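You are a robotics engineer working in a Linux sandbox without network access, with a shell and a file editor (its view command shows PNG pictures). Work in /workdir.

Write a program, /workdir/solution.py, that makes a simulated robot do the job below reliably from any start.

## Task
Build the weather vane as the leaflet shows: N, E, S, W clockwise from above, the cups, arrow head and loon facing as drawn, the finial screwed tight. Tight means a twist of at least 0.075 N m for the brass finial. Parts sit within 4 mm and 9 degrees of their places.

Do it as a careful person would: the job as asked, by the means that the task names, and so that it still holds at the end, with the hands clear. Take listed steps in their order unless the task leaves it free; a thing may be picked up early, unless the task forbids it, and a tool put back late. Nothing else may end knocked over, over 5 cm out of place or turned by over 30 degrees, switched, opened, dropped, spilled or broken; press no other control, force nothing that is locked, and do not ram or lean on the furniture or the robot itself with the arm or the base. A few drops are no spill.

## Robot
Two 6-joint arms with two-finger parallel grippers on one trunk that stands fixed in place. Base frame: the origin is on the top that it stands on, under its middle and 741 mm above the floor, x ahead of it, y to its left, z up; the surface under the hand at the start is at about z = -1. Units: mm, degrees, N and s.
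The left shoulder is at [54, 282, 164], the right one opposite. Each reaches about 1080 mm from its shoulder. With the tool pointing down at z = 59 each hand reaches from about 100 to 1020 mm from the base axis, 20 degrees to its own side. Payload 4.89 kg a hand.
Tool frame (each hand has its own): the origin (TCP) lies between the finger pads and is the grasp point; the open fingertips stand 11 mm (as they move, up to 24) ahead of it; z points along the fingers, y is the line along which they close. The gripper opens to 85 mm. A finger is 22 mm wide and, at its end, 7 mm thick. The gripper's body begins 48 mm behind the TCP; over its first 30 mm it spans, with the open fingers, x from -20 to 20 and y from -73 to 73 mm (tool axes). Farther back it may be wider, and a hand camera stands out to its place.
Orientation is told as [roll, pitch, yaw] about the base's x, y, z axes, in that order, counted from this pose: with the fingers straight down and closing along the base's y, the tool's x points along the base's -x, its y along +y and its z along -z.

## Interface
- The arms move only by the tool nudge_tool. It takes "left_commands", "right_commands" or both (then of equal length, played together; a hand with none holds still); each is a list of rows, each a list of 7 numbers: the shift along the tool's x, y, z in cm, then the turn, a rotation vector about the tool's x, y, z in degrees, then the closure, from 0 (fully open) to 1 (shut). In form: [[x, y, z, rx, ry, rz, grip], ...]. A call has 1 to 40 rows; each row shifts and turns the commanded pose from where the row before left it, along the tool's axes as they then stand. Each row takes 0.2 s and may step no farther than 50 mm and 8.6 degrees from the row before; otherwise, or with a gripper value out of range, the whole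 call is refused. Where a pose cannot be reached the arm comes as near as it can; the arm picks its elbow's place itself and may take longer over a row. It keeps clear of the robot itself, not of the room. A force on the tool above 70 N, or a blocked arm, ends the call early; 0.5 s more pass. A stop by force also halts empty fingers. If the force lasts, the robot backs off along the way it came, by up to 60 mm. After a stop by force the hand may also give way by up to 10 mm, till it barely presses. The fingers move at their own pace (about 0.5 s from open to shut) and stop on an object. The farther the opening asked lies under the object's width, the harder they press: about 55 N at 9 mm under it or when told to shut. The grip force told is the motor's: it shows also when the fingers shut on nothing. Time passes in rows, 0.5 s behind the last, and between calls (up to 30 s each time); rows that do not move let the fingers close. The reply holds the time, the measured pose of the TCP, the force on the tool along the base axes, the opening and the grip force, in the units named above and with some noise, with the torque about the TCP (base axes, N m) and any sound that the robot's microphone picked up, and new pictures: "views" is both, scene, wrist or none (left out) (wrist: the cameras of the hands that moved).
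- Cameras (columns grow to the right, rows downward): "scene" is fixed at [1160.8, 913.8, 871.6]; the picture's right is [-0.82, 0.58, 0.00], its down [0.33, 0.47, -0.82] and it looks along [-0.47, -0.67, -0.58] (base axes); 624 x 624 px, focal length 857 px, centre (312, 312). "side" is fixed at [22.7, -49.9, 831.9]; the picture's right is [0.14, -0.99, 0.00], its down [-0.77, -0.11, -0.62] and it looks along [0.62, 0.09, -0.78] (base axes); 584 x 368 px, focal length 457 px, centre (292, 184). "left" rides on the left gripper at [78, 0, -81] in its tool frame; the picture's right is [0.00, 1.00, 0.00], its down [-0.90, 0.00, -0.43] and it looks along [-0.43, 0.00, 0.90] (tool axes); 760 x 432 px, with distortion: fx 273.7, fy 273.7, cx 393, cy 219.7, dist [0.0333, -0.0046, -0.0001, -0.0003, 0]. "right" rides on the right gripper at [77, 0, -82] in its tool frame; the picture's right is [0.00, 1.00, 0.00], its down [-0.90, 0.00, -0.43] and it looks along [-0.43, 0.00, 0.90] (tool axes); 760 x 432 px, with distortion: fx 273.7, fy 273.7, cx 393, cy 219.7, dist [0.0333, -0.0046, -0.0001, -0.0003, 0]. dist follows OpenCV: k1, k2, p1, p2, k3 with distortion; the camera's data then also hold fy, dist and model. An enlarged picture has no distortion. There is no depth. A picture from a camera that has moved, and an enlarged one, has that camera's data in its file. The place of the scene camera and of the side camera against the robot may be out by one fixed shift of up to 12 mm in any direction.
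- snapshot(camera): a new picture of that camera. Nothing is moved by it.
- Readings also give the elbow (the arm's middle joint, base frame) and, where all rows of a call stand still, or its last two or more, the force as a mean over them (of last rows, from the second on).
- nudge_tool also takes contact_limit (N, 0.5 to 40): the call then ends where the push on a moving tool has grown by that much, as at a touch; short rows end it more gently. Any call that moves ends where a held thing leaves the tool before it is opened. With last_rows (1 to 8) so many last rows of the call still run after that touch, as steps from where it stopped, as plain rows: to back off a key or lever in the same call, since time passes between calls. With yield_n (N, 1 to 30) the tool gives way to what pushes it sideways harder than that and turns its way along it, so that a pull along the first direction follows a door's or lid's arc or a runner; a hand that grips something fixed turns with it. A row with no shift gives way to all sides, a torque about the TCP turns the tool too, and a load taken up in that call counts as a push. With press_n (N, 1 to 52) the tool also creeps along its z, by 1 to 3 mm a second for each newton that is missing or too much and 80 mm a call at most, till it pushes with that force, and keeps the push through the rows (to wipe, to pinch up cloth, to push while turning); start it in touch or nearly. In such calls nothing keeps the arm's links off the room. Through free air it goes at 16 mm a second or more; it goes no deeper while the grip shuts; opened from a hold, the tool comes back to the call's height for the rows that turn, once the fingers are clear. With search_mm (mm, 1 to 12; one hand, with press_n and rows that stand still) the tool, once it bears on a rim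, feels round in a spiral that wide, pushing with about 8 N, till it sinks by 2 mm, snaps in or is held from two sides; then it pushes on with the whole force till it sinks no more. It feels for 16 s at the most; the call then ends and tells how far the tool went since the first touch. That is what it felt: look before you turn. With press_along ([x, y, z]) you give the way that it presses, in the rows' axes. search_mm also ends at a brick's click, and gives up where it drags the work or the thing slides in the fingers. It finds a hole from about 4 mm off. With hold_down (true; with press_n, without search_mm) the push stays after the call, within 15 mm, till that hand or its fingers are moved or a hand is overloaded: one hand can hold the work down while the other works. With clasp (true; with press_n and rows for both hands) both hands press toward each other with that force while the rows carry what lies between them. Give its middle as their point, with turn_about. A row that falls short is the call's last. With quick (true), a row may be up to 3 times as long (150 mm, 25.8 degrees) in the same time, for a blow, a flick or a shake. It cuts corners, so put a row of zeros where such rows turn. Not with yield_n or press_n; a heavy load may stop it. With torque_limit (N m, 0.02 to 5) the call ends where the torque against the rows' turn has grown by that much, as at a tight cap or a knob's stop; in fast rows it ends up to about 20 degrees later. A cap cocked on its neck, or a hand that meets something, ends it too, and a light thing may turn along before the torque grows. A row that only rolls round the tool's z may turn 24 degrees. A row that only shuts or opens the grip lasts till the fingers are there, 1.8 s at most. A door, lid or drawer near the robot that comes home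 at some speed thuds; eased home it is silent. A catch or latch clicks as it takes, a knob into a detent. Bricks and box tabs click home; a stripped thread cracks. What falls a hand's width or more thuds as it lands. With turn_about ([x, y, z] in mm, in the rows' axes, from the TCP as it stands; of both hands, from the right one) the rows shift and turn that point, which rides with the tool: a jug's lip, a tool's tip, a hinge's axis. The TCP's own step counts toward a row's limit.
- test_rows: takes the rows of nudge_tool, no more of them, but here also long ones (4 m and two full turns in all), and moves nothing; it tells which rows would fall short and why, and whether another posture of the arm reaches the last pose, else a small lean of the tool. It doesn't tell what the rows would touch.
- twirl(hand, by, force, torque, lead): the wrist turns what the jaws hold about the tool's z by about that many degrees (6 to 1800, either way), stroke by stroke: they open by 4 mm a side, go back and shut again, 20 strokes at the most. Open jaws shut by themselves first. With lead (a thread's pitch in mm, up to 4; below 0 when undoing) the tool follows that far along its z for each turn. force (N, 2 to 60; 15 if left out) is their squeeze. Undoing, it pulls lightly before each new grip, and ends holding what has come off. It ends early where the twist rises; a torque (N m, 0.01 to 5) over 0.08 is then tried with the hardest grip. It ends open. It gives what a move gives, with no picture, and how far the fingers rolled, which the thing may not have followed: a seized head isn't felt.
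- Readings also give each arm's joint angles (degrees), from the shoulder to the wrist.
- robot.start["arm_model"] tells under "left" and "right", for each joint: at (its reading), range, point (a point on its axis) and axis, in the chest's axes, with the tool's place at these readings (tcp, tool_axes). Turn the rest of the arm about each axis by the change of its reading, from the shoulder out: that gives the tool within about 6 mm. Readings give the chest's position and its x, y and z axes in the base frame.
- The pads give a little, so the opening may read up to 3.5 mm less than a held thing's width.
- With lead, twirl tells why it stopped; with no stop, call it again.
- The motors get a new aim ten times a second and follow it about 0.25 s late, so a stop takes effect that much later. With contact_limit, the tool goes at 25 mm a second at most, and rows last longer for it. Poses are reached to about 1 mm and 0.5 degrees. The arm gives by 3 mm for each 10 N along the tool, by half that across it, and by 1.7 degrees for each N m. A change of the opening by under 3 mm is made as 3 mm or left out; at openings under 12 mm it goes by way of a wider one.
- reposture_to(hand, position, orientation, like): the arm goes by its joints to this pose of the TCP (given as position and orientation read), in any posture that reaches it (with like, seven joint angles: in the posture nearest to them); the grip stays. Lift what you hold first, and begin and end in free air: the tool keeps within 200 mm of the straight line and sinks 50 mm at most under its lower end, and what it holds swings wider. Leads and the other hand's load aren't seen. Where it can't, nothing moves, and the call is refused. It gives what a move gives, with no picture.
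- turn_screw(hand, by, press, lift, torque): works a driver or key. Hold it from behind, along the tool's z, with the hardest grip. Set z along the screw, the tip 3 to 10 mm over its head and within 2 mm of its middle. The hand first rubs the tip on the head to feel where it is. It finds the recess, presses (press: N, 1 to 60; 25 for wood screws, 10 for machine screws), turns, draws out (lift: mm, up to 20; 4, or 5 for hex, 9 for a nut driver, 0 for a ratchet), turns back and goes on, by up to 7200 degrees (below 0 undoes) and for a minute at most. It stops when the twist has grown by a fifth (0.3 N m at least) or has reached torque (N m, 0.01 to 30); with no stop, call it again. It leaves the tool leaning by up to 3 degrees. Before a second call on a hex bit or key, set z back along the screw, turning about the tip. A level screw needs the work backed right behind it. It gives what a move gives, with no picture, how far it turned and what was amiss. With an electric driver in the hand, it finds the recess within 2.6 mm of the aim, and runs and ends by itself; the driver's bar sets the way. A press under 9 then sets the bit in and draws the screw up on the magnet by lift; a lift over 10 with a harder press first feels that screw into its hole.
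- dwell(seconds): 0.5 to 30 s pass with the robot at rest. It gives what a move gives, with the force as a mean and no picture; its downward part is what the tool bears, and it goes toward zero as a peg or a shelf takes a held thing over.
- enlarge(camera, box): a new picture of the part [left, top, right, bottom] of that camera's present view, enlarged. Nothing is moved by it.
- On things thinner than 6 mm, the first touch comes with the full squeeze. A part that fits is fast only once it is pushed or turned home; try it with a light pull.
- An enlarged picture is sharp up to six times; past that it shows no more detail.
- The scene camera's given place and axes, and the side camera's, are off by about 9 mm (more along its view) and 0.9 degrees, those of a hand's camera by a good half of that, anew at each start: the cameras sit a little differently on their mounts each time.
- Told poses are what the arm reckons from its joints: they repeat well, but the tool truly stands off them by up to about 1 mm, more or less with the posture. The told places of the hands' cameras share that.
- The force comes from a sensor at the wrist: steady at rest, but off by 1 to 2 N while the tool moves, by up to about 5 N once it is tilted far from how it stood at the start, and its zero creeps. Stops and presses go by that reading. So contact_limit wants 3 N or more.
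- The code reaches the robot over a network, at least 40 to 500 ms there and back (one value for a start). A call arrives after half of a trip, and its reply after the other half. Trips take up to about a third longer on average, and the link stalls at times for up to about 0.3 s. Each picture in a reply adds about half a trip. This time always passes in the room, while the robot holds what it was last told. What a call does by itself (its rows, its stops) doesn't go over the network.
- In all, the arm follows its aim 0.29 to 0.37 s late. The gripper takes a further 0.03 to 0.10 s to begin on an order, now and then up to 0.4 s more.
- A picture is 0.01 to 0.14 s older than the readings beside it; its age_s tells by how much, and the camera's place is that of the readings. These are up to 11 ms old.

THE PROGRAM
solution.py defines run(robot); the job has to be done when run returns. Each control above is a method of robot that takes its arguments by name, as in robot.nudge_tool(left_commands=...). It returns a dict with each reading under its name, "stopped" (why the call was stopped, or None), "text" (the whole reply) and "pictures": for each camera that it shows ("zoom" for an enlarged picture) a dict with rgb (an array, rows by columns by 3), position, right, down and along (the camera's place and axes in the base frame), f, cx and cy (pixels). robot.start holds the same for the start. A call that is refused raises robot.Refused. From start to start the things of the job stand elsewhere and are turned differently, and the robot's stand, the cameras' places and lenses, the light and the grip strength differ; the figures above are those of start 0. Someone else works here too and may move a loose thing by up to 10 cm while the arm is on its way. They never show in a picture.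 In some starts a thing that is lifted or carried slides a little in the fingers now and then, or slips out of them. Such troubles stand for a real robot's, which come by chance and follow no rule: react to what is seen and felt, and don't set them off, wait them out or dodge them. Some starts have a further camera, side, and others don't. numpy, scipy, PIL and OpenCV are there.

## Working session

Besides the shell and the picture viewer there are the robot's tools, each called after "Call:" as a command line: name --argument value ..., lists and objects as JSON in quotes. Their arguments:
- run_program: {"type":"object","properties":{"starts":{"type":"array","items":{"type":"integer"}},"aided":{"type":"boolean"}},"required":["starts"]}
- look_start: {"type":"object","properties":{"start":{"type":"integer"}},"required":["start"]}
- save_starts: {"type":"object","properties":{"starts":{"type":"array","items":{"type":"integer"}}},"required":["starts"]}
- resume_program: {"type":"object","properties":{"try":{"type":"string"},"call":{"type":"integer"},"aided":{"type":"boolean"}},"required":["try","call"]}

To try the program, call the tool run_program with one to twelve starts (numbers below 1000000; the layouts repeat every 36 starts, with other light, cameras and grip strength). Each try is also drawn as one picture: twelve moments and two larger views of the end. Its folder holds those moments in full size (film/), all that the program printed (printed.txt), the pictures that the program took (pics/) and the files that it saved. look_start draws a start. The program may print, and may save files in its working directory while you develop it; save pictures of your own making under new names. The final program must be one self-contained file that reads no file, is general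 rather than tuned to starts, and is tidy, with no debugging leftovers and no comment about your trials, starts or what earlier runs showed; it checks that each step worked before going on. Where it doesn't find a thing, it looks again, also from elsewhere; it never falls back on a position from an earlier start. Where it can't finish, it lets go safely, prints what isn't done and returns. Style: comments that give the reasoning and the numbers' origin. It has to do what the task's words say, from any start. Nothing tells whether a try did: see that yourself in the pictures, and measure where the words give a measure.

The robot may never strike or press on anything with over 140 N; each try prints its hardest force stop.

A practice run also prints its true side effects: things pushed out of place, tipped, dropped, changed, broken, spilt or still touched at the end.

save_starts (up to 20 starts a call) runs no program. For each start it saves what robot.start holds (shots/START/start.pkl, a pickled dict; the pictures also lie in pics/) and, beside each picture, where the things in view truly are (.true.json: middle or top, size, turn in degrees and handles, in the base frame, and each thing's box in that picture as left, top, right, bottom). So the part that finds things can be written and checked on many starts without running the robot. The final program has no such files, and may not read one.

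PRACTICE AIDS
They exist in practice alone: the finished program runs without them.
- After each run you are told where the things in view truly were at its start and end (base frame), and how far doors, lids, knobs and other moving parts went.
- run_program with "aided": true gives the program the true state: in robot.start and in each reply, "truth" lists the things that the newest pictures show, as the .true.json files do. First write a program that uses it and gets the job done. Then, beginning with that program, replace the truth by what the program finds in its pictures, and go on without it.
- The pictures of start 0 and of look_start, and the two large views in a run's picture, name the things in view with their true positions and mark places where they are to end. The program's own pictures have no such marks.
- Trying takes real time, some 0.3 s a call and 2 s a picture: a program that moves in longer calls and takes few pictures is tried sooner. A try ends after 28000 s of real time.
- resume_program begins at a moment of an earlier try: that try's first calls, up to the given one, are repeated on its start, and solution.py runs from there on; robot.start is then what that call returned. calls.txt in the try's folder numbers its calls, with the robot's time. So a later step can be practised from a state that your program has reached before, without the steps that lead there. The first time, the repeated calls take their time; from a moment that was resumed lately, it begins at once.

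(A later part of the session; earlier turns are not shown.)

```bash
cd /workdir && cat src/f_job.py
```

```text
# ------------------------------------------------------------------------------------------------
# Finding things
# ------------------------------------------------------------------------------------------------

SURE = 0.65  # a right pose has three quarters of its edges or more in the picture, a wrong one about half
CLEAR = 0.78  # where many poses are tried, the best of the wrong ones come to 0.7
# How far a pose may be off, as three shifts (mm) and three turns (degrees)
ON_LEVEL = (3, 3, 0.1, 0.02, 0.02, 6)
ANY_WAY = (3, 3, 3, 6, 6, 6)
ON_MAST = (0.7, 0.7, 0.7, 3, 3, 6)  # arms have play: they turn, and tip towards their heavier side
IN_SEAT = (2, 2, 0.3, 2, 2, 5)
ALL_ROUND = (0, 40, -40, 80, -80, 120, -120, 160, -160)


def grid(frame, x, y, step):
    """Points in a frame's level plane; x and y are (from, to)."""
    return carry(frame, [(a, b, 0) for a in np.arange(*x, step) for b in np.arange(*y, step)])


def round_about(point, reach, step):
    return grid(pose(point), (-reach, reach + 1), (-reach, reach + 1), step)


def placed(things):
    return [(thing.shape, thing.place) for thing in things]


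class Bench:
    """The two arms, and what they know of the table."""

    def __init__(self, robot):
        self.robot = robot
        self.arms = self.right, self.left = Arm(robot, "right"), Arm(robot, "left")
        self.scene = Camera(robot, "scene", slack=1.2)  # it sees where a tool truly is: up to 1 mm off the told place
        self.worker = self.right  # the arm that the leaflet has made room for
        # Till the foot is measured: a middling size of the kit, and a board ahead on the robot's level.
        self.scale, self.board = 0.96, pose((500, 0, BOARD)) @ spin(90)
        self.foot = Thing("foot", Shape(foot_solids(), scale=self.scale, step=2), fold=4)
        self.leaflet = Thing("leaflet", Shape(leaflet_solids(), step=6))
        self.leaflet_home = None
        self.parts = []

    def things(self, without=()):
        stands = [part.stand for part in self.parts if part.stand]
        return [thing for thing in (self.foot, self.leaflet, *self.parts, *stands)
                if thing.place is not None and thing not in without]

    @cached_property
    def mast(self):
        return Shape(self.foot.shape.solids[1:])

    def known(self):
        """All that a lost part can't be, as (shape, pose) pairs. It may well lie on the foot's plate."""
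        return [(self.mast, self.foot.place), *placed(self.things([self.foot]))]

    def other(self, arm):
        return self.left if arm is self.right else self.right

    @cached_property
    def rim(self):
        return Thing("rim", Shape(rim_solids(), scale=self.scale, step=4), self.board)

    def is_off_board(self, point):
        local, corners = carry(inverse(self.board), point), self.rim.shape.corners
        return ((local < corners.min(0)) | (local > corners.max(0)))[:2].any()

    def room(self, arm, without=(), at=None):
        """At a point beside the board the hand may go lower, down to the table."""
        is_low = at is not None and self.is_off_board(at)
        return Room(arm, self.other(arm), self.things(without) + ([self.rim] if is_low else []),
                    self.board[2, 3] - BOARD * is_low)

    # Moving about. One arm works at a time, while the other is parked.

    def parking(self, arm):
        """High up and drawn in, with the shoulder swung back from the leaflet."""
        return shifted(tool_axes(0), (140, 235 if arm is self.left else -235, 700))

    def park(self, arm):
        if distance(arm.tool, self.parking(arm))[0] > 10:
            self.drive(arm, self.room(arm).route(self.parking(arm)))

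    def drive(self, arm, path):
        if path is None:
            raise Mishap(f"the {arm.name} arm has no clear way")
        arm.go(*path, speed=150 if arm.load else 240)

    def travel(self, arm, goal):
        self.park(self.other(arm))
        path = self.room(arm).route(goal)
        if path is None:
            self.park(arm)
            path = self.room(arm).route(goal)
        self.drive(arm, path)

    def travel_to_any(self, arms, goals):
        """Bring the first arm that can to the first of its goals(arm) with room. Tells which, or None."""
        for arm in arms:
            self.park(self.other(arm))
            room = self.room(arm)
            for goal in goals(arm):
                path = room.clearance(goal) >= 12 and room.route(goal)
                if path:
                    self.drive(arm, path)
                    return arm
        return None

    def nearest_first(self, point):
        """Each arm has its half of the board; the middle goes to the one that is at work."""
        if self.worker.load:
            return [self.worker]
        border = 100 if self.worker is self.right else -100
        return self.arms if carry(inverse(self.board), point)[0] < border else self.arms[::-1]

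    def face(self, point, radius, aways, leans, yaws=ALL_ROUND, suits=lambda arm, tool: True):
        """Point a hand's camera at what lies within the radius round a point. Tells which arm's, or None."""
        def goals(arm):
            for away, lean, yaw in product(aways, leans, yaws):
                # The camera leans by 25 degrees towards the fingers, which begin 5 degrees further on.
                tool = arm.viewpoint(point, yaw, lean, away, np.clip(30 - np.degrees(radius / away), 15, 25) - lean)
                if suits(arm, tool):
                    yield tool

        return self.travel_to_any(self.nearest_first(point), goals)

    # Looking at a thing whose place is roughly known

    def screens(self, arm, thing, tool=None):
        """What may hide a thing from this arm's camera: the fingers, their load, the things near the ray."""
        tool = arm.tool if tool is None else tool
        ray = np.linspace((tool @ arm.mount)[:3, 3], thing.middle, 30)
        near = [other for other in self.things([thing])
                if cdist(ray, [other.middle]).min() < other.shape.radius + thing.shape.radius]
        load = [(arm.load.part.shape, tool @ arm.load.held)] if arm.load else []
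        return [(fingers_shape(round(arm.gap)), tool), *load, *placed(near)]

    def shown(self, arm, thing, tool):
        """The share of a thing's outline that the camera would see with the tool at this pose."""
        return Outline(View(arm.lens), thing.shape, thing.place, self.screens(arm, thing, tool),
                       tool @ arm.mount, most=150).shown

    def sight(self, arm, thing, margin=8):
        return arm.look(thing.corners, margin), self.screens(arm, thing)

    def sights(self, thing, margin=8):
        """Go round a thing, and give a sight of it from each side from which enough of it shows.

        The sides are 40 degrees apart; where the arms have no room for that, 20 will do.
        """
        def suits(arm, tool):
            ray = (tool @ arm.mount)[:3, 3] - thing.middle
            return (all(angle_between(ray, other) > apart for other in rays)
                    and self.shown(arm, thing, tool) > (0.3 if thing is self.foot else 0.6))

        away, rays = 170 + 1.5 * thing.shape.radius, []
        for apart in (40, 20):
            while arm := self.face(thing.middle, thing.shape.radius + margin, (away, away + 90), (35, 50, 20, 60),
                                   suits=suits):
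                rays.append((arm.tool @ arm.mount)[:3, 3] - thing.middle)
                yield self.sight(arm, thing, margin)

    def track(self, arm, thing, spread, reach, leeway=None, guesses=()):
        """See where a piece of the vane is now, with all that it carries. Tells whether it was seen.

        It is sought near its last place and near the guesses; with a leeway (mm), also that far
        away and turned any way.
        """
        here = [self.sight(arm, thing)] if self.shown(arm, thing, arm.tool) > 0.25 else []
        for view, screens in islice(chain(here, self.sights(thing, margin=8 + (leeway or 0))), 4):
            place, score = confirm((view, screens), thing.shape, [thing.place, *guesses], spread, narrowing(reach))
            if score < SURE and leeway is not None:
                turns = [spin(yaw_of(thing.place) + yaw / thing.fold) for yaw in range(-180, 180, 3 * thing.fold)]
                found = candidates(view, thing.shape, turns, round_about(thing.place[:3, 3], leeway, 4), tolerance=4)
                place, score = best_fit([(view, screens)], thing.shape, [place for _, place in found], spread,
                                        narrowing(reach))
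            log("  track", thing.name, score, *(() if place is None else (inverse(thing.place) @ place, view, thing.shape, place)))  # dev
            if score >= SURE:
                self.relocate(thing, place)
                return True
        return False

    def relocate(self, thing, place):
        for part in self.parts:
            if part.seated and thing in (part.carrier, part.carrier.carrier):
                part.place = place @ inverse(thing.place) @ part.place
        thing.place = place

    def see_vane(self, arm, *things):
        """The foot is loose, and the arms turn on the mast."""
        for thing in dict.fromkeys(things):
            if not self.track(arm, thing, *((ON_LEVEL, 4, 120) if thing is self.foot else (ON_MAST, 8, 0))):
                raise Mishap(f"the {thing.name} is not to be seen")

    # The leaflet, the foot and the cameras

    def find_leaflet(self):
        """Look back at it from high up. It stands close before the shoulders, so it is sought first."""
        shape, table = self.leaflet.shape, pose((0, 0, self.board[2, 3] - BOARD))
        for (y, yaw), (arm, side) in product(((100, 0), (-20, -15), (180, 15)), zip(self.arms, (-1, 1))):
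            if not self.travel_to_any([arm], lambda _: [shifted(tool_axes(side * yaw, 38), (380, side * y, 480))]):
                continue
            view = arm.look(box((90, 380), (-420, 420), (0, 200)))
            turns = [spin(yaw) for yaw in range(60, 121, 2)]
            found = candidates(view, shape, turns, grid(table, (170, 420), (-300, 320), 6), tolerance=8, most=6)
            spread = (15, 15, 0.2, 0.1, 0.1, 3) if self.foot.place is not None else (15, 15, 5, 1, 0.7, 3)
            place, score = best_fit([(view, [arm.fingers])], shape,
                                    [place for _, place in found], spread, (15, 10, 6, 4, 2))
            log("leaflet", score, place, view, shape)  # dev
            if score > SURE:
                self.leaflet.place = place
                return
        raise Mishap("the leaflet is not to be seen")

    def find_foot(self):
        """Look over the table from high up, where nothing on it can be in the way."""
        arm, shape = self.right, self.foot.shape
        for x, y in ((0, 0), (-200, 0), (0, -130), (200, 0)):
            area = self.board @ pose((x, y, 0))
            if not self.travel_to_any([arm], lambda _: [arm.viewpoint(area[:3, 3], yaw, 15, 500) for yaw in ALL_ROUND]):
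                continue
            view = arm.look(carry(area, box(520, 340, 0)))
            spots = grid(area, (-220, 220), (-130, 130), 4)
            for _, place in candidates(view, shape, turns_of(shape, np.eye(4), 4, 4), spots, tolerance=4):
                place, _ = refine([(view, ())], shape, place, (8, 8, 8, 0.5, 0.5, 6), narrowing(6, 2))
                close = arm.look(carry(place, shape.corners))
                # The camera isn't calibrated yet, so this fit is left free to tilt and rise.
                if refine([(close, ())], shape, place, (9, 9, 25, 1.5, 1.5, 3), narrowing(6, 0.5))[1] > SURE:
                    # Of the plate's four sides, the one towards the robot and the leaflet is north.
                    self.foot.place = pose(place[:3, 3]) @ spin(90 + wrap(yaw_of(place) - 90, 90))
                    return
        raise Mishap("the foot is not to be seen")

    def calibrate(self, arm):
        """See the bare foot from five sides: only the camera's true mounting fits all the views.

        The first arm to do so also measures the foot's place and the kit's size.
        """
        first = arm is self.right
        middle = carry(self.foot.place, (0, 0, 100))
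        shape, sights = Shape(foot_solids(), step=2), []
        for yaw, lean, tilt in ((0, 10, 0), (90, 25, 0), (120, 45, -25), (-60, 25, 0), (-90, 8, 50)):
            if not self.travel_to_any([arm], lambda _: [
                    arm.viewpoint(middle, (yaw + turn) * (1 if first else -1), lean, away, tilt)
                    for away in (330, 400) for turn in (0, 25, -25, 50, -50, 75, -75, 100, -100)]):
                continue
            view = arm.look(self.foot.corners, margin=12)

            def poses(numbers, view=view):
                place = pose(numbers[:3]) @ spin(numbers[3]) @ np.diag([*[numbers[4]] * 3, 1])
                return place, view.told @ pose(numbers[5:8], numbers[8:])

            sights.append((view, shape, [arm.fingers], poses))
        start = [*self.foot.place[:3, 3], yaw_of(self.foot.place), self.scale, *[0] * 6]
        spread = [*((10, 10, 10, 2, 0.04) if first else (0.3, 0.3, 0.3, 0.2, 0.001)), 6, 6, 9, 0.6, 0.6, 0.6]
        numbers = adjust(sights, start, spread, (12, 10, 8, 6, 4, 3, 2, 1.5, 1, 0.7, 0.5))
        scores, strengths = [], []
        for view, _, screens, poses in sights:
            place, view.camera = poses(numbers)
            scores.append(agreement(view, shape, place, screens))
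            strengths.extend(edges_along(view, shape, place, screens)[1])
        log("cal", np.round(scores, 2), numbers.round(3).tolist())  # dev
        if len(scores) < 4 or min(scores) < SURE - 0.1:
            raise Mishap(f"the {arm.name} camera's views of the foot don't agree")
        arm.mounting_error = pose(numbers[5:8], numbers[8:])
        # Dim light or a soft lens weakens all edges. In a good picture, three quarters of the foot's are over 16.
        arm.gain = float(np.clip(arm.gain * 16 / max(np.percentile(strengths, 25), 1), 1, 2.2))
        log("gain", arm.gain)  # dev
        if first:
            self.scale = numbers[4]
            self.board = self.foot.place = pose(numbers[:3]) @ spin(numbers[3])
            self.foot.shape = Shape(foot_solids(), scale=self.scale, step=2)

    def calibrate_scene(self):
        """The foot, now that its place is known, tells how the room's camera really stands."""
        for arm in self.arms:
            self.park(arm)
        view, foot = self.scene.look(self.foot.corners, margin=50), self.foot
        across = shifted(view.camera, (foot.place - view.camera)[:3, 3])
        found = candidates(view, foot.shape, [spin(yaw_of(foot.place))], grid(across, (-60, 61), (-60, 61), 2))
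        frame = shifted(view.camera, foot.middle - view.camera[:3, 3])
        seen, score = best_fit([(view, ())], foot.shape, [place for _, place in found], (5, 5, 15, 1, 1, 1),
                               narrowing(4), frame)
        log("scene", score, inverse(foot.place) @ seen, view, foot.shape, seen)  # dev
        if score > SURE:
            self.scene.mounting_error = inverse(view.told) @ foot.place @ inverse(seen) @ view.told
        else:
            self.scene = None

    def move_leaflet(self, goal):
        """Carry it by its top edge, just off the table: dragged, it would dig its corner in."""
        arm, leaflet = self.right, self.leaflet
        grasp = LEAN @ pose((0, 1, CARD - 4)) @ STRAIGHT_DOWN
        back, lift = pose((0, 0, -48)), pose((0, 0, 12))
        for _ in range(4):
            if distance(leaflet.place, goal)[0] < 12:
                return
            self.travel(arm, leaflet.place @ grasp @ back)
            arm.open_to(40)
            if not arm.follow([leaflet.place @ grasp], contact_limit=5):
                arm.open_to(0)
                level = arm.tool[2, 3]
                if not arm.follow([lift @ arm.tool], speed=40):
                    arm.follow([lift @ goal @ grasp], contact_limit=8)
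                log("card", arm.gap, arm.force)  # dev
                arm.follow([shifted(arm.tool, (0, 0, level - arm.tool[2, 3]))], speed=10, contact_limit=5)
                arm.open_to(40)
                leaflet.place = arm.tool @ inverse(grasp)
            arm.go(arm.tool @ back)
            arm.open_to(FULL_GAP)
            self.find_leaflet()
        if distance(leaflet.place, goal)[0] > 30:
            raise Mishap("the leaflet can't be moved")

    def behind_board(self, place):
        """A place for the leaflet, set back where its lower edge would come within 8 mm of the board."""
        gap = carry(inverse(self.board) @ place, self.leaflet.shape.corners).min(0) - self.rim.shape.corners.max(0)
        return shifted(place, max(8 - gap[1], 0) * self.board[:3, 1])

    def make_room(self, arm):
        """Move the leaflet sideways if this arm's shoulder would brush it over its half of the board."""
        side, other = (1 if arm is self.left else -1), self.other(arm)
        spots = [(390, 110, 20), (390, -170, 20), (150, 110, 0), (0, -170, 20), (-90, -90, 100), (-90, 90, 100)]
        postures = [(arm, shifted(tool_axes(0), carry(self.board, (side * x, y, z)))) for x, y, z in spots]
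        solved = [(a, a.chain.solve(tool)) for a, tool in postures + [(other, self.parking(other))]]
        limbs = np.vstack([a.chain.limbs(angles) for a, angles in solved if angles is not None])
        skin = cKDTree(self.leaflet.shape.skin)
        places = [self.leaflet.place] + [self.behind_board(self.leaflet_home @ pose((x, 0, 0)))
                                         for x in sorted(range(-250, 251, 10), key=abs)]
        gaps = np.array([(skin.query(carry(inverse(place), limbs[:, :3]))[0] - limbs[:, 3]).min()
                         for place in places])
        if gaps[0] < min(25, gaps.max() - 10):
            log("room", arm.name, gaps[0], gaps.max())  # dev
            self.move_leaflet(places[np.argmax(gaps > min(45, gaps.max() - 3))])
        self.park(other)
        self.worker = arm

    # The parts as they are laid out

    def survey(self):
        """Look over the board in six pictures, each for 300 x 200 mm."""
        tiles, fits, known = [], [], placed(self.things())
        for x, y in product((300, 0, -300), (-120, 80)):
            area = self.board @ pose((x, y, 0))
            arm = self.face(area[:3, 3], 130, [480], (25, 35, 45))
            if arm:
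                tiles.append((arm.look(carry(area, box(400, 260, (0, 50)))), area, arm.fingers))
        dump("survey", [tile[:2] for tile in tiles], self.board, self.scale)  # dev
        # From this high the small brass parts look alike; they are left to the close views below.
        kinds = {part.name: part for part in self.missing() if part.name not in (*"NESW", "ring", "finial")}
        for part in kinds.values():
            turns = turns_of(part.shape, part.laid_out, part.fold)
            found = [(score, view, place) for view, area, _ in tiles for score, place in
                     candidates(view, part.shape, turns, grid(area, (-150, 150), (-100, 100), 3), known, most=4)]
            for _, view, place in sorted(found, key=lambda fit: -fit[0])[:6]:
                place, score = refine([(view, part.footing(place))], part.shape, place, ON_LEVEL, narrowing(3, 0.5))
                if score > CLEAR:
                    fits.append((score + part.shape.radius / 500, part.name, place))
        # A part may look like a bit of a larger one, so large and clear matches are taken first.
        for score, name, place in sorted(fits, key=lambda fit: -fit[0]):
            part = next((part for part in self.missing() if part.name == name), None)
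            if part and self.is_vacant(part, place):
                part.stands_at(place)
                log("found", part.name, score - part.shape.radius / 500, inverse(self.board) @ place)  # dev
        for view, area, fingers in reversed(tiles):
            for spot in strangers(view, area, (165, 115), [fingers, *self.known()]):
                if self.missing():
                    self.identify(spot)

    def missing(self):
        return [part for part in self.parts if part.place is None]

    def from_above(self, without):
        """The other things' points as seen from above, for asking what is nearest."""
        return cKDTree(np.vstack([carry(other.place, other.shape.skin)[:, :2]
                                  for other in (self.rim, *self.things([without]))]))

    def is_vacant(self, part, place):
        return np.mean(self.from_above(part).query(carry(place, part.shape.skin)[:, :2])[0] < 2) < 0.1

    # Parts that have fallen, or been moved

    def find(self, part):
        """Look for it ever farther from where it was last seen, then once more from the other side."""
        near = (self.board if part.last_seen is None else part.last_seen)[:3, 3] * (1, 1, 0) + UP * self.board[2, 3]

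        def by_distance(points):
            return sorted(points, key=lambda point: np.linalg.norm(point - near))

        def spots():
            if part.last_seen is not None and part.carrier.place is not None and part.is_over_target(part.last_seen):
                yield (part.target @ inverse(part.laid_out))[:3, 3]
            for turn in (0, 130):
                yield from by_distance(self.look_round(near, turn))
            if part.stand and part.stand.place is not None:
                yield part.stand.place[:3, 3]
            for turn, point in product((0, 130), by_distance(grid(self.board, (-360, 361), (-90, 151), 240))):
                yield from by_distance(self.look_round(point, turn))
            yield from by_distance(carry(self.foot.place, square(80, 0)))  # black parts don't stand out on the plate

        tried = []
        for spot in spots():
            if all(np.linalg.norm(spot - other) > 20 for other in tried):
                tried.append(spot)
                self.identify(spot)
                if part.place is not None:
                    return
        part.was_sought = True

    def look_round(self, point, turn):
        """The spots within 160 mm of a point where something unknown lies."""
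        area = shifted(self.board, point - self.board[:3, 3])
        arm = self.face(point, 160, (400, 480), (20, 35), [yaw + turn for yaw in ALL_ROUND])
        if not arm:
            return []
        view, fingers, doubtful = arm.look(carry(area, box(320, 320, (0, 40)))), arm.fingers, []
        # What falls may knock other things away. Those that this view leaves in doubt are seen from close by.
        for thing in self.things([self.leaflet, *(part for part in self.parts if part.seated)]):
            if np.linalg.norm((thing.middle - point)[:2]) < 160 and self.shown(arm, thing, arm.tool) > 0.6:
                if refine([(view, self.screens(arm, thing))], thing.shape, thing.place, ON_LEVEL)[1] < SURE:
                    doubtful.append(thing)
        for thing in doubtful:
            if thing is self.foot:
                self.see_vane(arm, thing)
            elif not self.track(arm, thing, ON_LEVEL, 3):
                log("!! gone", thing.name)  # dev
                thing.place = None
        spots = strangers(view, area, (160, 160), [fingers, *self.known()])
        log("  seek", [carry(inverse(self.board), s)[:2].round() for s in spots], view)  # dev
        return spots

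    def identify(self, spot):
        """Two close views tell whether one of the missing parts is at this spot, and just how it lies."""
        missing = {part.name: part for part in reversed(self.missing())}.values()
        something = Thing("something", Shape([box(30, 30, (8, 30))]), pose(spot))
        sights = list(islice(self.sights(something, margin=15 + max(part.shape.radius for part in missing)), 2))
        if len(sights) < 2:
            return
        # First as it is laid out; then as it rests on the level; then any way up, as it may lean on something.
        all_sides, fits = np.vstack([circle(np.cos(a), np.sin(a), 18) for a in np.radians(range(-90, 91, 20))]), []
        for rests in (lambda part: [part.laid_out], lambda part: part.rests, lambda part: part.lying(all_sides)):
            fits += [(*self.lie_of(part, rests(part), spot, sights), part) for part in missing]
            place, score, part = max(fits, key=lambda fit: evidence(sights, fit[2].shape, *fit[:2]))
            for view, _ in sights * bool(score): log("  identify", part.name, [fit[1] for fit in fits], inverse(self.board) @ place, view, part.shape, place)  # dev
            if score > (0.9 if "ball" in part.name else CLEAR):  # a ball's outline fits whichever way up it is
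                break
        if score > SURE + 0.06:
            part.stands_at(place)

    def lie_of(self, part, rests, spot, sights):
        """The part's best pose near a spot, and its agreement: one view gives a guess, the other its height."""
        others = placed(thing for thing in self.parts if thing.place is not None)
        spots, fits = round_about(spot, 15 + 0.8 * part.shape.radius, 2.5), [(None, 0.0)]
        turns = [turn for rest in rests for turn in turns_of(part.shape, rest, part.fold)]
        for (view, screens), (second, _) in (sights, sights[::-1]):
            for _, guess in candidates(view, part.shape, turns, spots, screens[:1] + others, 2, 8, 25):
                guess, _ = refine([(view, screens)], part.shape, guess, (3, 3, 0.1, 8, 8, 8), narrowing(3, 1))
                ray = view.camera[:3, 3] - guess[:3, 3]
                heights = guess[:3, 3] + np.outer(np.arange(-8, 110, 1.5), ray / ray[2])
                for _, place in candidates(second, part.shape, [shifted(guess, -guess[:3, 3])], heights, most=1):
                    both = [(view, screens + part.footing(place)) for view, screens in sights]
                    place, score = refine(both, part.shape, place, ANY_WAY, narrowing(3))
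                    if score > SURE - 0.1 and self.is_plausible(part, place, sights):
                        fits.append((place, score))
        return max(fits, key=lambda fit: evidence(sights, part.shape, *fit))

    def is_plausible(self, part, place, sights):
        """A part rests on something, isn't inside anything, and shows more than other things' edges."""
        if part.carrier.place is not None and part.is_over_target(place):
            return True
        skin = carry(place, part.shape.skin)
        depths = {thing: thing.shape.depth(carry(inverse(thing.place), skin)).max() for thing in self.things()}
        masks = [(view.covered([(part.shape, place)]), view.covered(self.known())) for view, _ in sights]
        lowest = skin[skin[:, 2].argmin()]
        height = lowest[2] - self.board[2, 3] + BOARD * self.is_off_board(lowest)
        on_stand = any(abs(stand[2, 3] - self.board[2, 3]) < 2 for _, stand in part.footing(place))
        return (height > -2.5 and (height < 3 or on_stand or max(depths.values()) > -3)
                and all(depth < 2 or thing.name == "stand" for thing, depth in depths.items())
                and any((own > known).sum() > 0.35 * own.sum() for own, known in masks))
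```

```bash
cd /workdir && cat src/e_world.py src/b_parts.py
```

```text
# ------------------------------------------------------------------------------------------------
# Keeping clear
# ------------------------------------------------------------------------------------------------

class Room:
    """What one arm has to keep clear of: the things, the board and the other arm."""

    def __init__(self, arm, other, things, level):
        self.arm, self.level = arm, level
        self.cloud = np.vstack([np.empty((0, 3))] + [carry(thing.place, thing.shape.skin) for thing in things])
        self.tree = cKDTree(self.cloud)
        self.other = np.vstack([other.chain.limbs(other.angles), (*carry(other.tool, (20, 0, -60)), 90)])

    def round_shape(self, shape, place):
        """The gap (up to 20 mm) between a placed shape and its surroundings."""
        near = self.tree.query_ball_point(carry(place, shape.middle), shape.radius + 20)
        local = carry(inverse(place), self.cloud[near])
        local = local[((local > shape.corners.min(0) - 20) & (local < shape.corners.max(0) + 20)).all(1)]
        return min(-shape.depth(local).max(initial=-20), carry(place, shape.corners)[:, 2].min() - self.level)

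    def round_arm(self, tool):
        """The gap (up to 40 mm) round the arm's links; far below zero where the arm doesn't reach."""
        angles = self.arm.chain.solve(tool)
        if angles is None:
            return -100.0
        limbs = self.arm.chain.limbs(angles)
        centres, radii = limbs[:, :3], limbs[:, 3]
        to_things = self.tree.query(centres, distance_upper_bound=105)[0]
        # The robot holds its own parts some way apart, and would fall short there.
        to_other = (cdist(centres, self.other[:, :3]) - self.other[:, 3] - 30).min(1)
        own = self.arm.chain.limbs(angles, 5)
        to_itself = (-hand_shape(round(self.arm.gap)).depth(carry(inverse(tool), own[:, :3])) - own[:, 3]).min()
        return min(40, 3 * (to_itself - 15),
                   (np.min([to_things, to_other, centres[:, 2] - self.level], axis=0) - radii).min())

    def clearance(self, tool):
        """The least gap round arm, hand and load."""
        load = self.arm.load
        gaps = [self.round_arm(tool), self.round_shape(hand_shape(round(self.arm.gap)), tool)]
        return min(gaps + ([self.round_shape(load.part.shape, tool @ load.held)] if load else []))

    def turning_points(self, a, b):
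        """The poses from a to b such that the wrist rolls the way that its joint allows.

        It rolls while it is bent by 125 degrees at most; bent further, the camera would meet the forearm.
        """
        first, last = (self.arm.chain.solve(tool) for tool in (a, b))
        if first is None or last is None or np.abs(last - first).max() < (100 if max(first[4], last[4]) < 125 else 20):
            return [b]
        path = []
        for share, rolled in zip((0.2, 0.4, 0.6, 0.8), np.linspace(first[5], last[5], 4)):
            angles = first + share * (last - first)
            tool = self.arm.chain.forward(np.r_[angles[:4], min(angles[4], 125), rolled])[0]
            path.append(shifted(tool, (a + share * (b - a) - tool)[:3, 3]))
        return path + [b]

    def is_clear(self, path, margin):
        """Whether a path keeps the margin; near an end that has less, a little less than that end has."""
        ends = [(tool, self.clearance(tool) - 1.5) for tool in (path[0], path[-1])]
        for a, b in zip(path, path[1:]):
            mm, degrees = distance(a, b)
            for share in np.linspace(0, 1, 2 + int(mm / 12 + degrees / 4))[1:]:
                tool = between(a, b, share)
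                needed = min(margin, *(has + 0.05 * distance(tool, end)[0] for end, has in ends))
                if self.clearance(tool) < needed:
                    return False
        return True

    def way_out(self, tool):
        """From a tight spot up to over the vane's top, stepping aside from what overhangs."""
        path = [tool]
        while path[-1][2, 3] < self.level + 330 and len(path) < 25:
            steps = [shifted(path[-1], step) for step in (20 * UP, *circle(14, 14, 8), *circle(20, 0, 8))]
            path.append(max(steps, key=lambda step: min(self.clearance(step), 14) + 0.15 * step[2, 3]))
        return path

    def route(self, goal):
        """The lowest clear way to the goal, or None."""
        start = self.arm.tool

        def over(tool, share, height):
            tool = tool.copy()
            tool[:3, 3] = *(start + share * (goal - start))[:2, 3], height
            return tool

        def ways():
            yield self.turning_points(start, goal)
            lowest = max(start[2, 3], goal[2, 3])
            for height in np.arange(lowest, max(lowest, 400) + 60, 25):
                for out, on in ((None, 0.7), (0.3, None), (0, None), (None, 1), (0, 1)):
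                    a = start if out is None else over(start, out, height)
                    b = goal if on is None else over(goal, on, height)
                    yield [a] * (out is not None) + self.turning_points(a, b) + [goal] * (on is not None)
            up, down = self.way_out(start), self.way_out(goal)[::-1]
            yield up[1:] + self.turning_points(up[-1], down[0]) + down[1:]

        return next((path for margin in (14, 7) for path in ways()
                     if self.is_clear([start] + path, margin) and self.arm.reaches(path)), None)


# ------------------------------------------------------------------------------------------------
# Choosing a grasp
# ------------------------------------------------------------------------------------------------

PLAY = 6.0  # the pads open by this much on each side of a part
RISE = 55.0  # the hand comes straight down on a part from this high: no part stands higher
STEEPEST = 60  # tilted further, the gripper's body would lie on the board
# Where a pinch may lie on the pad, as (mm from the pad's lower side, mm from its tip)
PAD_SPOTS = [(11, 13), (11, 9), (11, 6.5), (7, 6.5), (11, 4.5), (7, 4.5), (4, 4.5), (11, 3), (4, 3), (3, 2.5), (2, 2)]


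@dataclass
class Plan:
    arm: Arm
    grasp: np.ndarray  # the tool's pose in the part's frame
    pinch: np.ndarray  # where the pads touch it, in the tool's frame
    width: float
    pick: np.ndarray  # the part's pose now and where it goes, out of the equally good ones
    put: np.ndarray


def tilt_of(tool):
    return angle_between(tool[:3, 2], -UP)


def grasps(part, place, target):
    """All the ways to pinch a part, as (its pose, tool pose in its frame, pinch, width), the soundest first."""
    found = []
    if not part.fold:  # a round part is thought of as turned so that its y is level
        place = place @ spin(np.degrees(np.arctan2(place[2, 1], place[2, 0])))
    for flip, (rank, (centre, way, width)), sign, angle in product(
            part.flips, enumerate(part.pinches), (1, -1), range(0, 360, 5)):
        axes = np.eye(4)
        axes[:3, :3] = np.column_stack([np.cross(UP, sign * way), sign * way, -UP])
        axes = axes @ pose(turn=(0, angle, 0))
        pick, put = place @ flip @ axes, target @ axes
        if max(tilt_of(pick), tilt_of(put)) > STEEPEST + 0.5:
            continue
        # An upright hand is best; a tilted one should have its camera on top, out of harm's way.
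        cost = 0.6 * rank + (tilt_of(pick) + tilt_of(put)) / 60 + 0.6 * (pick[2, 0] < -0.1) + (put[2, 0] < -0.1)
        for side, bite in PAD_SPOTS:
            pinch = np.array([(side - 11) * np.sign(pick[2, 0]), 0, fingertip(width) - bite])
            found.append((cost + 8 / side + 8 / bite, place @ flip, pose(centre) @ axes @ pose(-pinch), pinch, width))
    return [grasp[1:] for grasp in sorted(found, key=lambda grasp: grasp[0])]


def least(gaps, needed):
    """The least of the gaps, or the first that is too small."""
    found = np.inf
    for gap in gaps:
        found = min(found, gap)
        if found < needed:
            break
    return found


def ways_down(room, places, grasp, width, rise):
    """Those of a part's poses at which the hand can come down to this grasp, as (merit, pose)."""
    for place in places:
        tool = place @ grasp
        above = [shifted(tool, (0, 0, z)) for z in np.linspace(0, rise, 2 + int(rise / 20))]
        # The body needs more room than the pads: it is measured less well and it swings wider.
        if room.round_shape(fingers_shape(round(width)), tool) < 1:
            continue
        body = least((room.round_shape(body_shape(), tool) for tool in above), 6)
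        if body < 6:
            continue
        fingers = least((room.round_shape(fingers_shape(round(width + 2 * PLAY)), tool) for tool in above), 1)
        if fingers < 1:
            continue
        links = least((room.round_arm(above[k]) for k in (0, -1, len(above) // 2)), 0)
        if links < 0:
            continue
        angles, limits = room.arm.chain.solve(tool), room.arm.chain.range
        strain = (((angles - limits.mean(1)) / np.ptp(limits, axis=1)) ** 2).sum()
        wrist = room.arm.chain.forward(angles)[1][3:, 2].min()
        yield min(fingers, 6) / 3 + body / 7 + min(links, 20) / 20 + min(wrist, 250) / 100 - 4 * strain, place


def choose_grasp(room, part, start, targets, rise):
    """The soundest grasp that the arm can make with the part at the start and at one of the targets, or None.

    The targets differ only by turns about the vertical.
    """
    for place, grasp, pinch, width in grasps(part, start, targets[0]):
        itself = carry(inverse(grasp), part.shape.skin)
        lowest = carry(place @ grasp, hand_shape(round(width)).corners)[:, 2].min()
        if lowest < room.level + 1 or hand_shape(round(width + 2.5)).depth(itself).max() > -0.4:
            continue
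        picks = [pick for pick in part.lookalikes(place) if tilt_of(pick @ grasp) < tilt_of(place @ grasp) + 5]
        ends = [(room, targets, grasp, width, rise), (room, picks, grasp, width, RISE + 15)]
        if all(any(ways_down(*end)) for end in ends):
            put, pick = (max(ways_down(*end), key=lambda way: way[0])[1] for end in ends)
            return Plan(room.arm, grasp, pinch, width, pick, put)
    return None


# ------------------------------------------------------------------------------------------------
# The kit, as measured in enlarged pictures. All of it is larger or smaller by one factor, which
# the foot gives. A part's origin is where it bears on the part below.
# ------------------------------------------------------------------------------------------------

X_AXIS, Y_AXIS = np.eye(3)[:2]
MAST_TOP = 233.0
BOARD = 5.0  # the board's thickness
SOCKET = 14.0  # height of the arms' sockets and of the wooden holders
PEG = 12.5  # length of the square pegs that go into them
CARD, LEAN = 301.7, pose(turn=(-30, 0, 0))  # the leaflet's height and slant


@dataclass
class Design:
    name: str
    solids: list
    rims: list
    fold: int  # in how many turns about z it looks the same; 0 for a round part
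    pinches: list  # where the pads may hold it, the best first: (centre, closing direction, width)
    stand: tuple = None  # what it is laid out on, as (solid, height)
    length: float = 0.0  # of a part whose two ends are alike


def foot_solids():
    bolt = carry(spin(30), turned((4.8, 7.4), (4.8, 12), sides=6))
    return [np.vstack([square(126, 0), box(130, 130, (2, 7.4))]),
            turned((40.2, 7.4), (30, 14)), turned((30, 14), (27, 22)),
            turned((9.9, 22), (9.9, 75), (6.6, 79.5)),
            np.vstack([box(13.8, 13.8, (79.5, 88)), square(10.4, 94)]),
            turned((4.5, 94), (4.5, 222.5), (4.1, 224), (4.1, 231), (3, MAST_TOP), sides=18),
            *(bolt + corner for corner in square(100, 0))]


def rim_solids():
    """The outer 15 mm of the board, about the foot as it is laid out."""
    return [*(box(882, y, (-BOARD, 0)) for y in ((-209, -194), (116, 131))),
            *(box(x, (-209, 131), (-BOARD, 0)) for x in ((-441, -426), (426, 441)))]


def leaflet_solids():
    """A card that leans back by 30 degrees from its lower edge, and the flap that it stands on."""
    return [carry(LEAN, box(421.6, (0, 2), (0, CARD))), box(421.6, (2, 145), (0, 2))]


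def tube(name, radius, height):
    solid = turned((radius, 0), (radius, height - 0.6), (radius - 0.6, height))
    holds = np.arange(height - min(height / 2, 11), 0, -14)
    return Design(name, [solid], [(circle(5, height), UP), (circle(5, 0), -UP)], 0,
                  [((0, 0, z), Y_AXIS, 2 * radius) for z in holds], length=height)


def ball(name, radius, height, bore):
    angle = np.linspace(-1, 1, 13) * np.arcsin(height / 2 / radius)
    solid = turned(*zip(radius * np.cos(angle), height / 2 + radius * np.sin(angle)))
    return Design(name, [solid], [(circle(bore, height), UP), (circle(bore, 0), -UP)], 0,
                  [((0, 0, height / 2), Y_AXIS, 2 * radius)], length=height)


def spider(name, count, length, hub, bore, pinches):
    """A hub with arms that end in sockets."""
    solids, rims = [hub], [(bore, UP)]
    for arm in (spin(360 * k / count) for k in range(count)):
        solids += [carry(arm, box((length - 9, length + 9), 18, (0, SOCKET))),
                   carry(arm, box((10, length - 9), 7.8, (0, 8)))]
        rims.append((carry(arm, square(12.4, SOCKET) + (length, 0, 0)), UP))
    return Design(name, solids, rims, count, pinches)


def pegged(name, solids, fold, pinches, rims=()):
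    """An ornament on a collar and a square peg. Lying flat, it can be taken by these too."""
    peg = np.vstack([box(10, 10, (1 - PEG, 0)), square(8, -PEG)])
    pinches = [*pinches, *(((0, y, z), X_AXIS, 16) for y, z in ((5.5, 2), (-5.5, 2), (6.5, 3), (-6.5, 3))),
               ((0, 0, -8), X_AXIS, 10)]
    return Design(name, [peg, box(16, 16, (0, 4)), *solids], list(rims), fold, pinches,
                  (box(18.8, 18.8, (0, SOCKET + 0.2)), SOCKET + 0.2))


def letter(name, *lines):
    """Strokes of 5.2 x 6 mm with eight-sided ends, on a bar."""
    end = carry(spin(22.5), circle(2.8, 0, 8))[:, :2]
    strokes = [plate(np.vstack([end + a, end + b]), 6) for line in lines for a, b in zip(line, line[1:])]
    return pegged(name, [box(30, 6, (4, 7)), box(16, 6, (7, 9.2)), *strokes], 2 if name == "W" else 1,
                  [((0, 0, 24), Y_AXIS, 6), ((0, 0, 5.5), X_AXIS, 30)])


def cup():
    angle = np.radians(np.arange(0, 90, 12))
    mouth = pose((0, 4, 23), (90, 0, 0))  # the dome points along -y
    return pegged("cup", [carry(mouth, turned(*zip(17 * np.cos(angle), 17 * np.sin(angle)))),
                          box(12, 4, (4, 8))],
                  1, [((0, -4.5, 21), Y_AXIS, 17), ((0, 2, 23), X_AXIS, 34)],
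                  [(carry(mouth, circle(15.4, 0)), Y_AXIS)])


def designs():
    hub = turned((12, 0), (12, 21.4), (11.4, 22))
    ring = tube("ring", 11, 8)
    ring.stand = turned((8, 0), (8, 8)), 8.0
    low, mid, top = 11.6, 24.6, 37.6
    loon = [[(-57.7, 16.9), (-39.7, 4), (29.9, 4), (38.8, 11.9), (33.3, 22.8), (5, 30.4), (-24.7, 28.8)],
            [(20.9, 24.8), (34.5, 22), (33.2, 42.7), (20.3, 43.3)],
            [(33.2, 42.7), (20.3, 43.3), (18.2, 46.7), (21, 54.5), (29.7, 57.5), (60.7, 47.7)]]
    return [
        Design("skirt", [turned((28, 0), (28, 1.8), (15, 9)), turned((15, 9), (15, 20))],
               [(circle(10.4, 20), UP), (circle(10.4, 0), -UP)], 0,
               [((0, 0, 16), Y_AXIS, 30), ((0, 0, 1), Y_AXIS, 56)]),
        ball("large ball", 24, 38, 10.4),
        # The arms stand on the hub's flats, so the pads take it by two corners.
        spider("cross", 4, 80, box(32, 32, (0, 14)), square(14.3, 14),
               [((0, 0, 8), unit(X_AXIS + Y_AXIS), 45.2)]),
        letter("N", [(-11, low), (-11, top), (11, low), (11, top)]),
        letter("E", [(10, low), (-10, low), (-10, top), (10, top)], [(-10, mid), (5.7, mid)]),
        letter("S", [(10, top), (-6, top), (-10, top - 6.4), (-6, mid + 0.5), (6, mid - 0.5),
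                     (10, low + 6.4), (6, low), (-10, low)]),
        letter("W", [(-14.3, top), (-7.7, low), (0, 31), (7.7, low), (14.3, top)]),
        tube("sleeve", 11, 50),
        spider("rotor", 3, 60, hub, circle(5, 22), [((0, 0, 16), Y_AXIS, 24), ((0, 0, 16), X_AXIS, 24)]),
        cup(), cup(), cup(),
        ball("small ball", 16, 25.8, 5),
        ring,
        spider("bar", 2, 90, hub, circle(5, 22), [((0, 0, 12), Y_AXIS, 24), ((0, 0, 17), X_AXIS, 24)]),
        pegged("loon", [plate(outline, 5) for outline in loon], 1, [((0, 0, 18), Y_AXIS, 5)]),
        pegged("arrow", [plate([(-14, 4), (-14, 33.6), (40, 19)], 6), box(12, 5.6, (4, 12))], 1,
               [((0, 0, 19), Y_AXIS, 6), ((13, 0, 19), X_AXIS, 54)]),
        Design("finial", [turned((12.2, 0), (12.2, 11.2)), turned((11, 11.2), (5, 15.3)),
                          turned((5, 15.3), (7, 21.2), (1.2, 35))], [], 0,
               [((0, 0, 5.6), Y_AXIS, 24.4)]),
    ]


def steps():
    """The leaflet's steps in their order: (part, the part that carries it, its place on that).

    The foot's x is east and its y north. A ring of arms is turned as drawn, and so is what stands
    on it: the letters read outwards, the cups' domes lead clockwise, loon and arrow face one way.
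    """
    def on_mast(name, z, yaw=0):
        return name, "foot", pose((0, 0, z)) @ spin(yaw)

    def on_arm(name, carrier, length, bearing, yaw=0):
        return name, carrier, spin(bearing) @ pose((length, 0, SOCKET)) @ spin(yaw)

    return [on_mast("skirt", 22), on_mast("large ball", 42), on_mast("cross", 80),
            *(on_arm(name, "cross", 80, bearing) for name, bearing in zip("NESW", (90, 0, -90, 180))),
            on_mast("sleeve", 94), on_mast("rotor", 144, -90),
            *(on_arm("cup", "rotor", 60, bearing) for bearing in (0, 120, -120)),
            on_mast("small ball", 166), on_mast("ring", 192), on_mast("bar", 200),
            on_arm("loon", "bar", 90, 180, 180), on_arm("arrow", "bar", 90, 0),
            on_mast("finial", 224)]


class Thing:
    """Something on the table: its shape, and its place as last seen (None while that is unknown)."""

    def __init__(self, name, shape, place=None, fold=1, carrier=None):
        self.name, self.shape, self.place, self.fold, self.carrier = name, shape, place, fold, carrier

    @property
    def middle(self):
        return carry(self.place, self.shape.middle)

    @property
    def corners(self):
        return carry(self.place, self.shape.corners)


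def is_upright(place):
    return angle_between(place[:3, 2], UP) < 35


class Part(Thing):
    def __init__(self, design, scale, carrier, seat):
        super().__init__(design.name, Shape(design.solids, design.rims, scale), None, design.fold, carrier)
        self.seat = shifted(seat, (scale - 1) * seat[:3, 3])
        # How far it slides down the mast, or into its socket
        self.depth = scale * (MAST_TOP - seat[2, 3] if carrier.name == "foot" else PEG)
        self.thread = self.depth * (design.name == "finial")  # of which it goes so much only by turning
        self.pinches = [(np.multiply(centre, scale), way, width * scale) for centre, way, width in design.pinches]
        self.flips = [np.eye(4)] + [pose((0, 0, design.length * scale), (0, 180, 0))] * (design.length > 0)
        self.stand, self.laid_out = None, np.eye(4)
        if design.stand:
            solid, height = design.stand
            self.stand, self.laid_out = Thing("stand", Shape([solid], scale=scale)), pose((0, 0, height * scale))
        self.rests = self.lying([-UP, *self.shape.stable_sides()])
        self.last_seen = None
        self.seated = self.was_sought = False

    @property
    def target(self):
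        return self.carrier.place @ self.seat

    def lying(self, sides):
        """Its poses on the table with these sides down, leaving out those within 15 degrees of another."""
        kept = []
        for side in sides:
            if not kept or (np.array(self.lookalikes(np.eye(4)))[:, :3, :3] @ side @ np.transpose(kept)).max() < 0.966:
                kept.append(side)
        return [self.shape.lying(side) for side in kept]

    def layings(self):
        """The poses in which it may be let go on the table: an ornament flat, any other part upright.

        That may lean, about the line between the pads, as long as it is sure to fall back on its base.
        """
        if self.stand and self.fold:
            return self.rests[1:]
        base, weight = self.shape.corners[self.shape.corners[:, 2] < 0.1], self.shape.skin.mean(0)
        poses = [self.shape.lying(carry(pose(turn=lean * self.pinches[0][1]), -UP))
                 for lean in (0, 25, -25, 45, -45, 60, -60, 70, -70)]
        return [lie for lie in poses if ((carry(lie, base) - carry(lie, weight))[:, :2] @ lie[:2, 2]).max() > -1e-3]

    def is_over_target(self, place):
        x, y, z = (place - self.target)[:3, 3]
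        return is_upright(place) and np.hypot(x, y) < 6 and z > -6

    def is_home(self, place):
        """Whether it sits straight and is down; the finial has its thread still to go."""
        return (self.is_over_target(place) and angle_between(place[:3, 2], self.target[:3, 2]) < 7
                and (place - self.target)[2, 3] < 3 + self.thread)

    def footing(self, place):
        """The stand that hides its lower end where it is laid out, as a list of (shape, pose)."""
        return [(self.stand.shape, place @ inverse(self.laid_out))] if self.stand and is_upright(place) else []

    def stands_at(self, place):
        self.place, self.last_seen, self.was_sought = place, place, False
        if self.footing(place) and self.stand.place is None:
            self.stand.place = place @ inverse(self.laid_out)

    def lookalikes(self, place):
        """The poses, turned about its own z, that are the same as this one to look at."""
        count = self.fold or 24
        return [place @ spin(360 * k / count) for k in range(count)]
```

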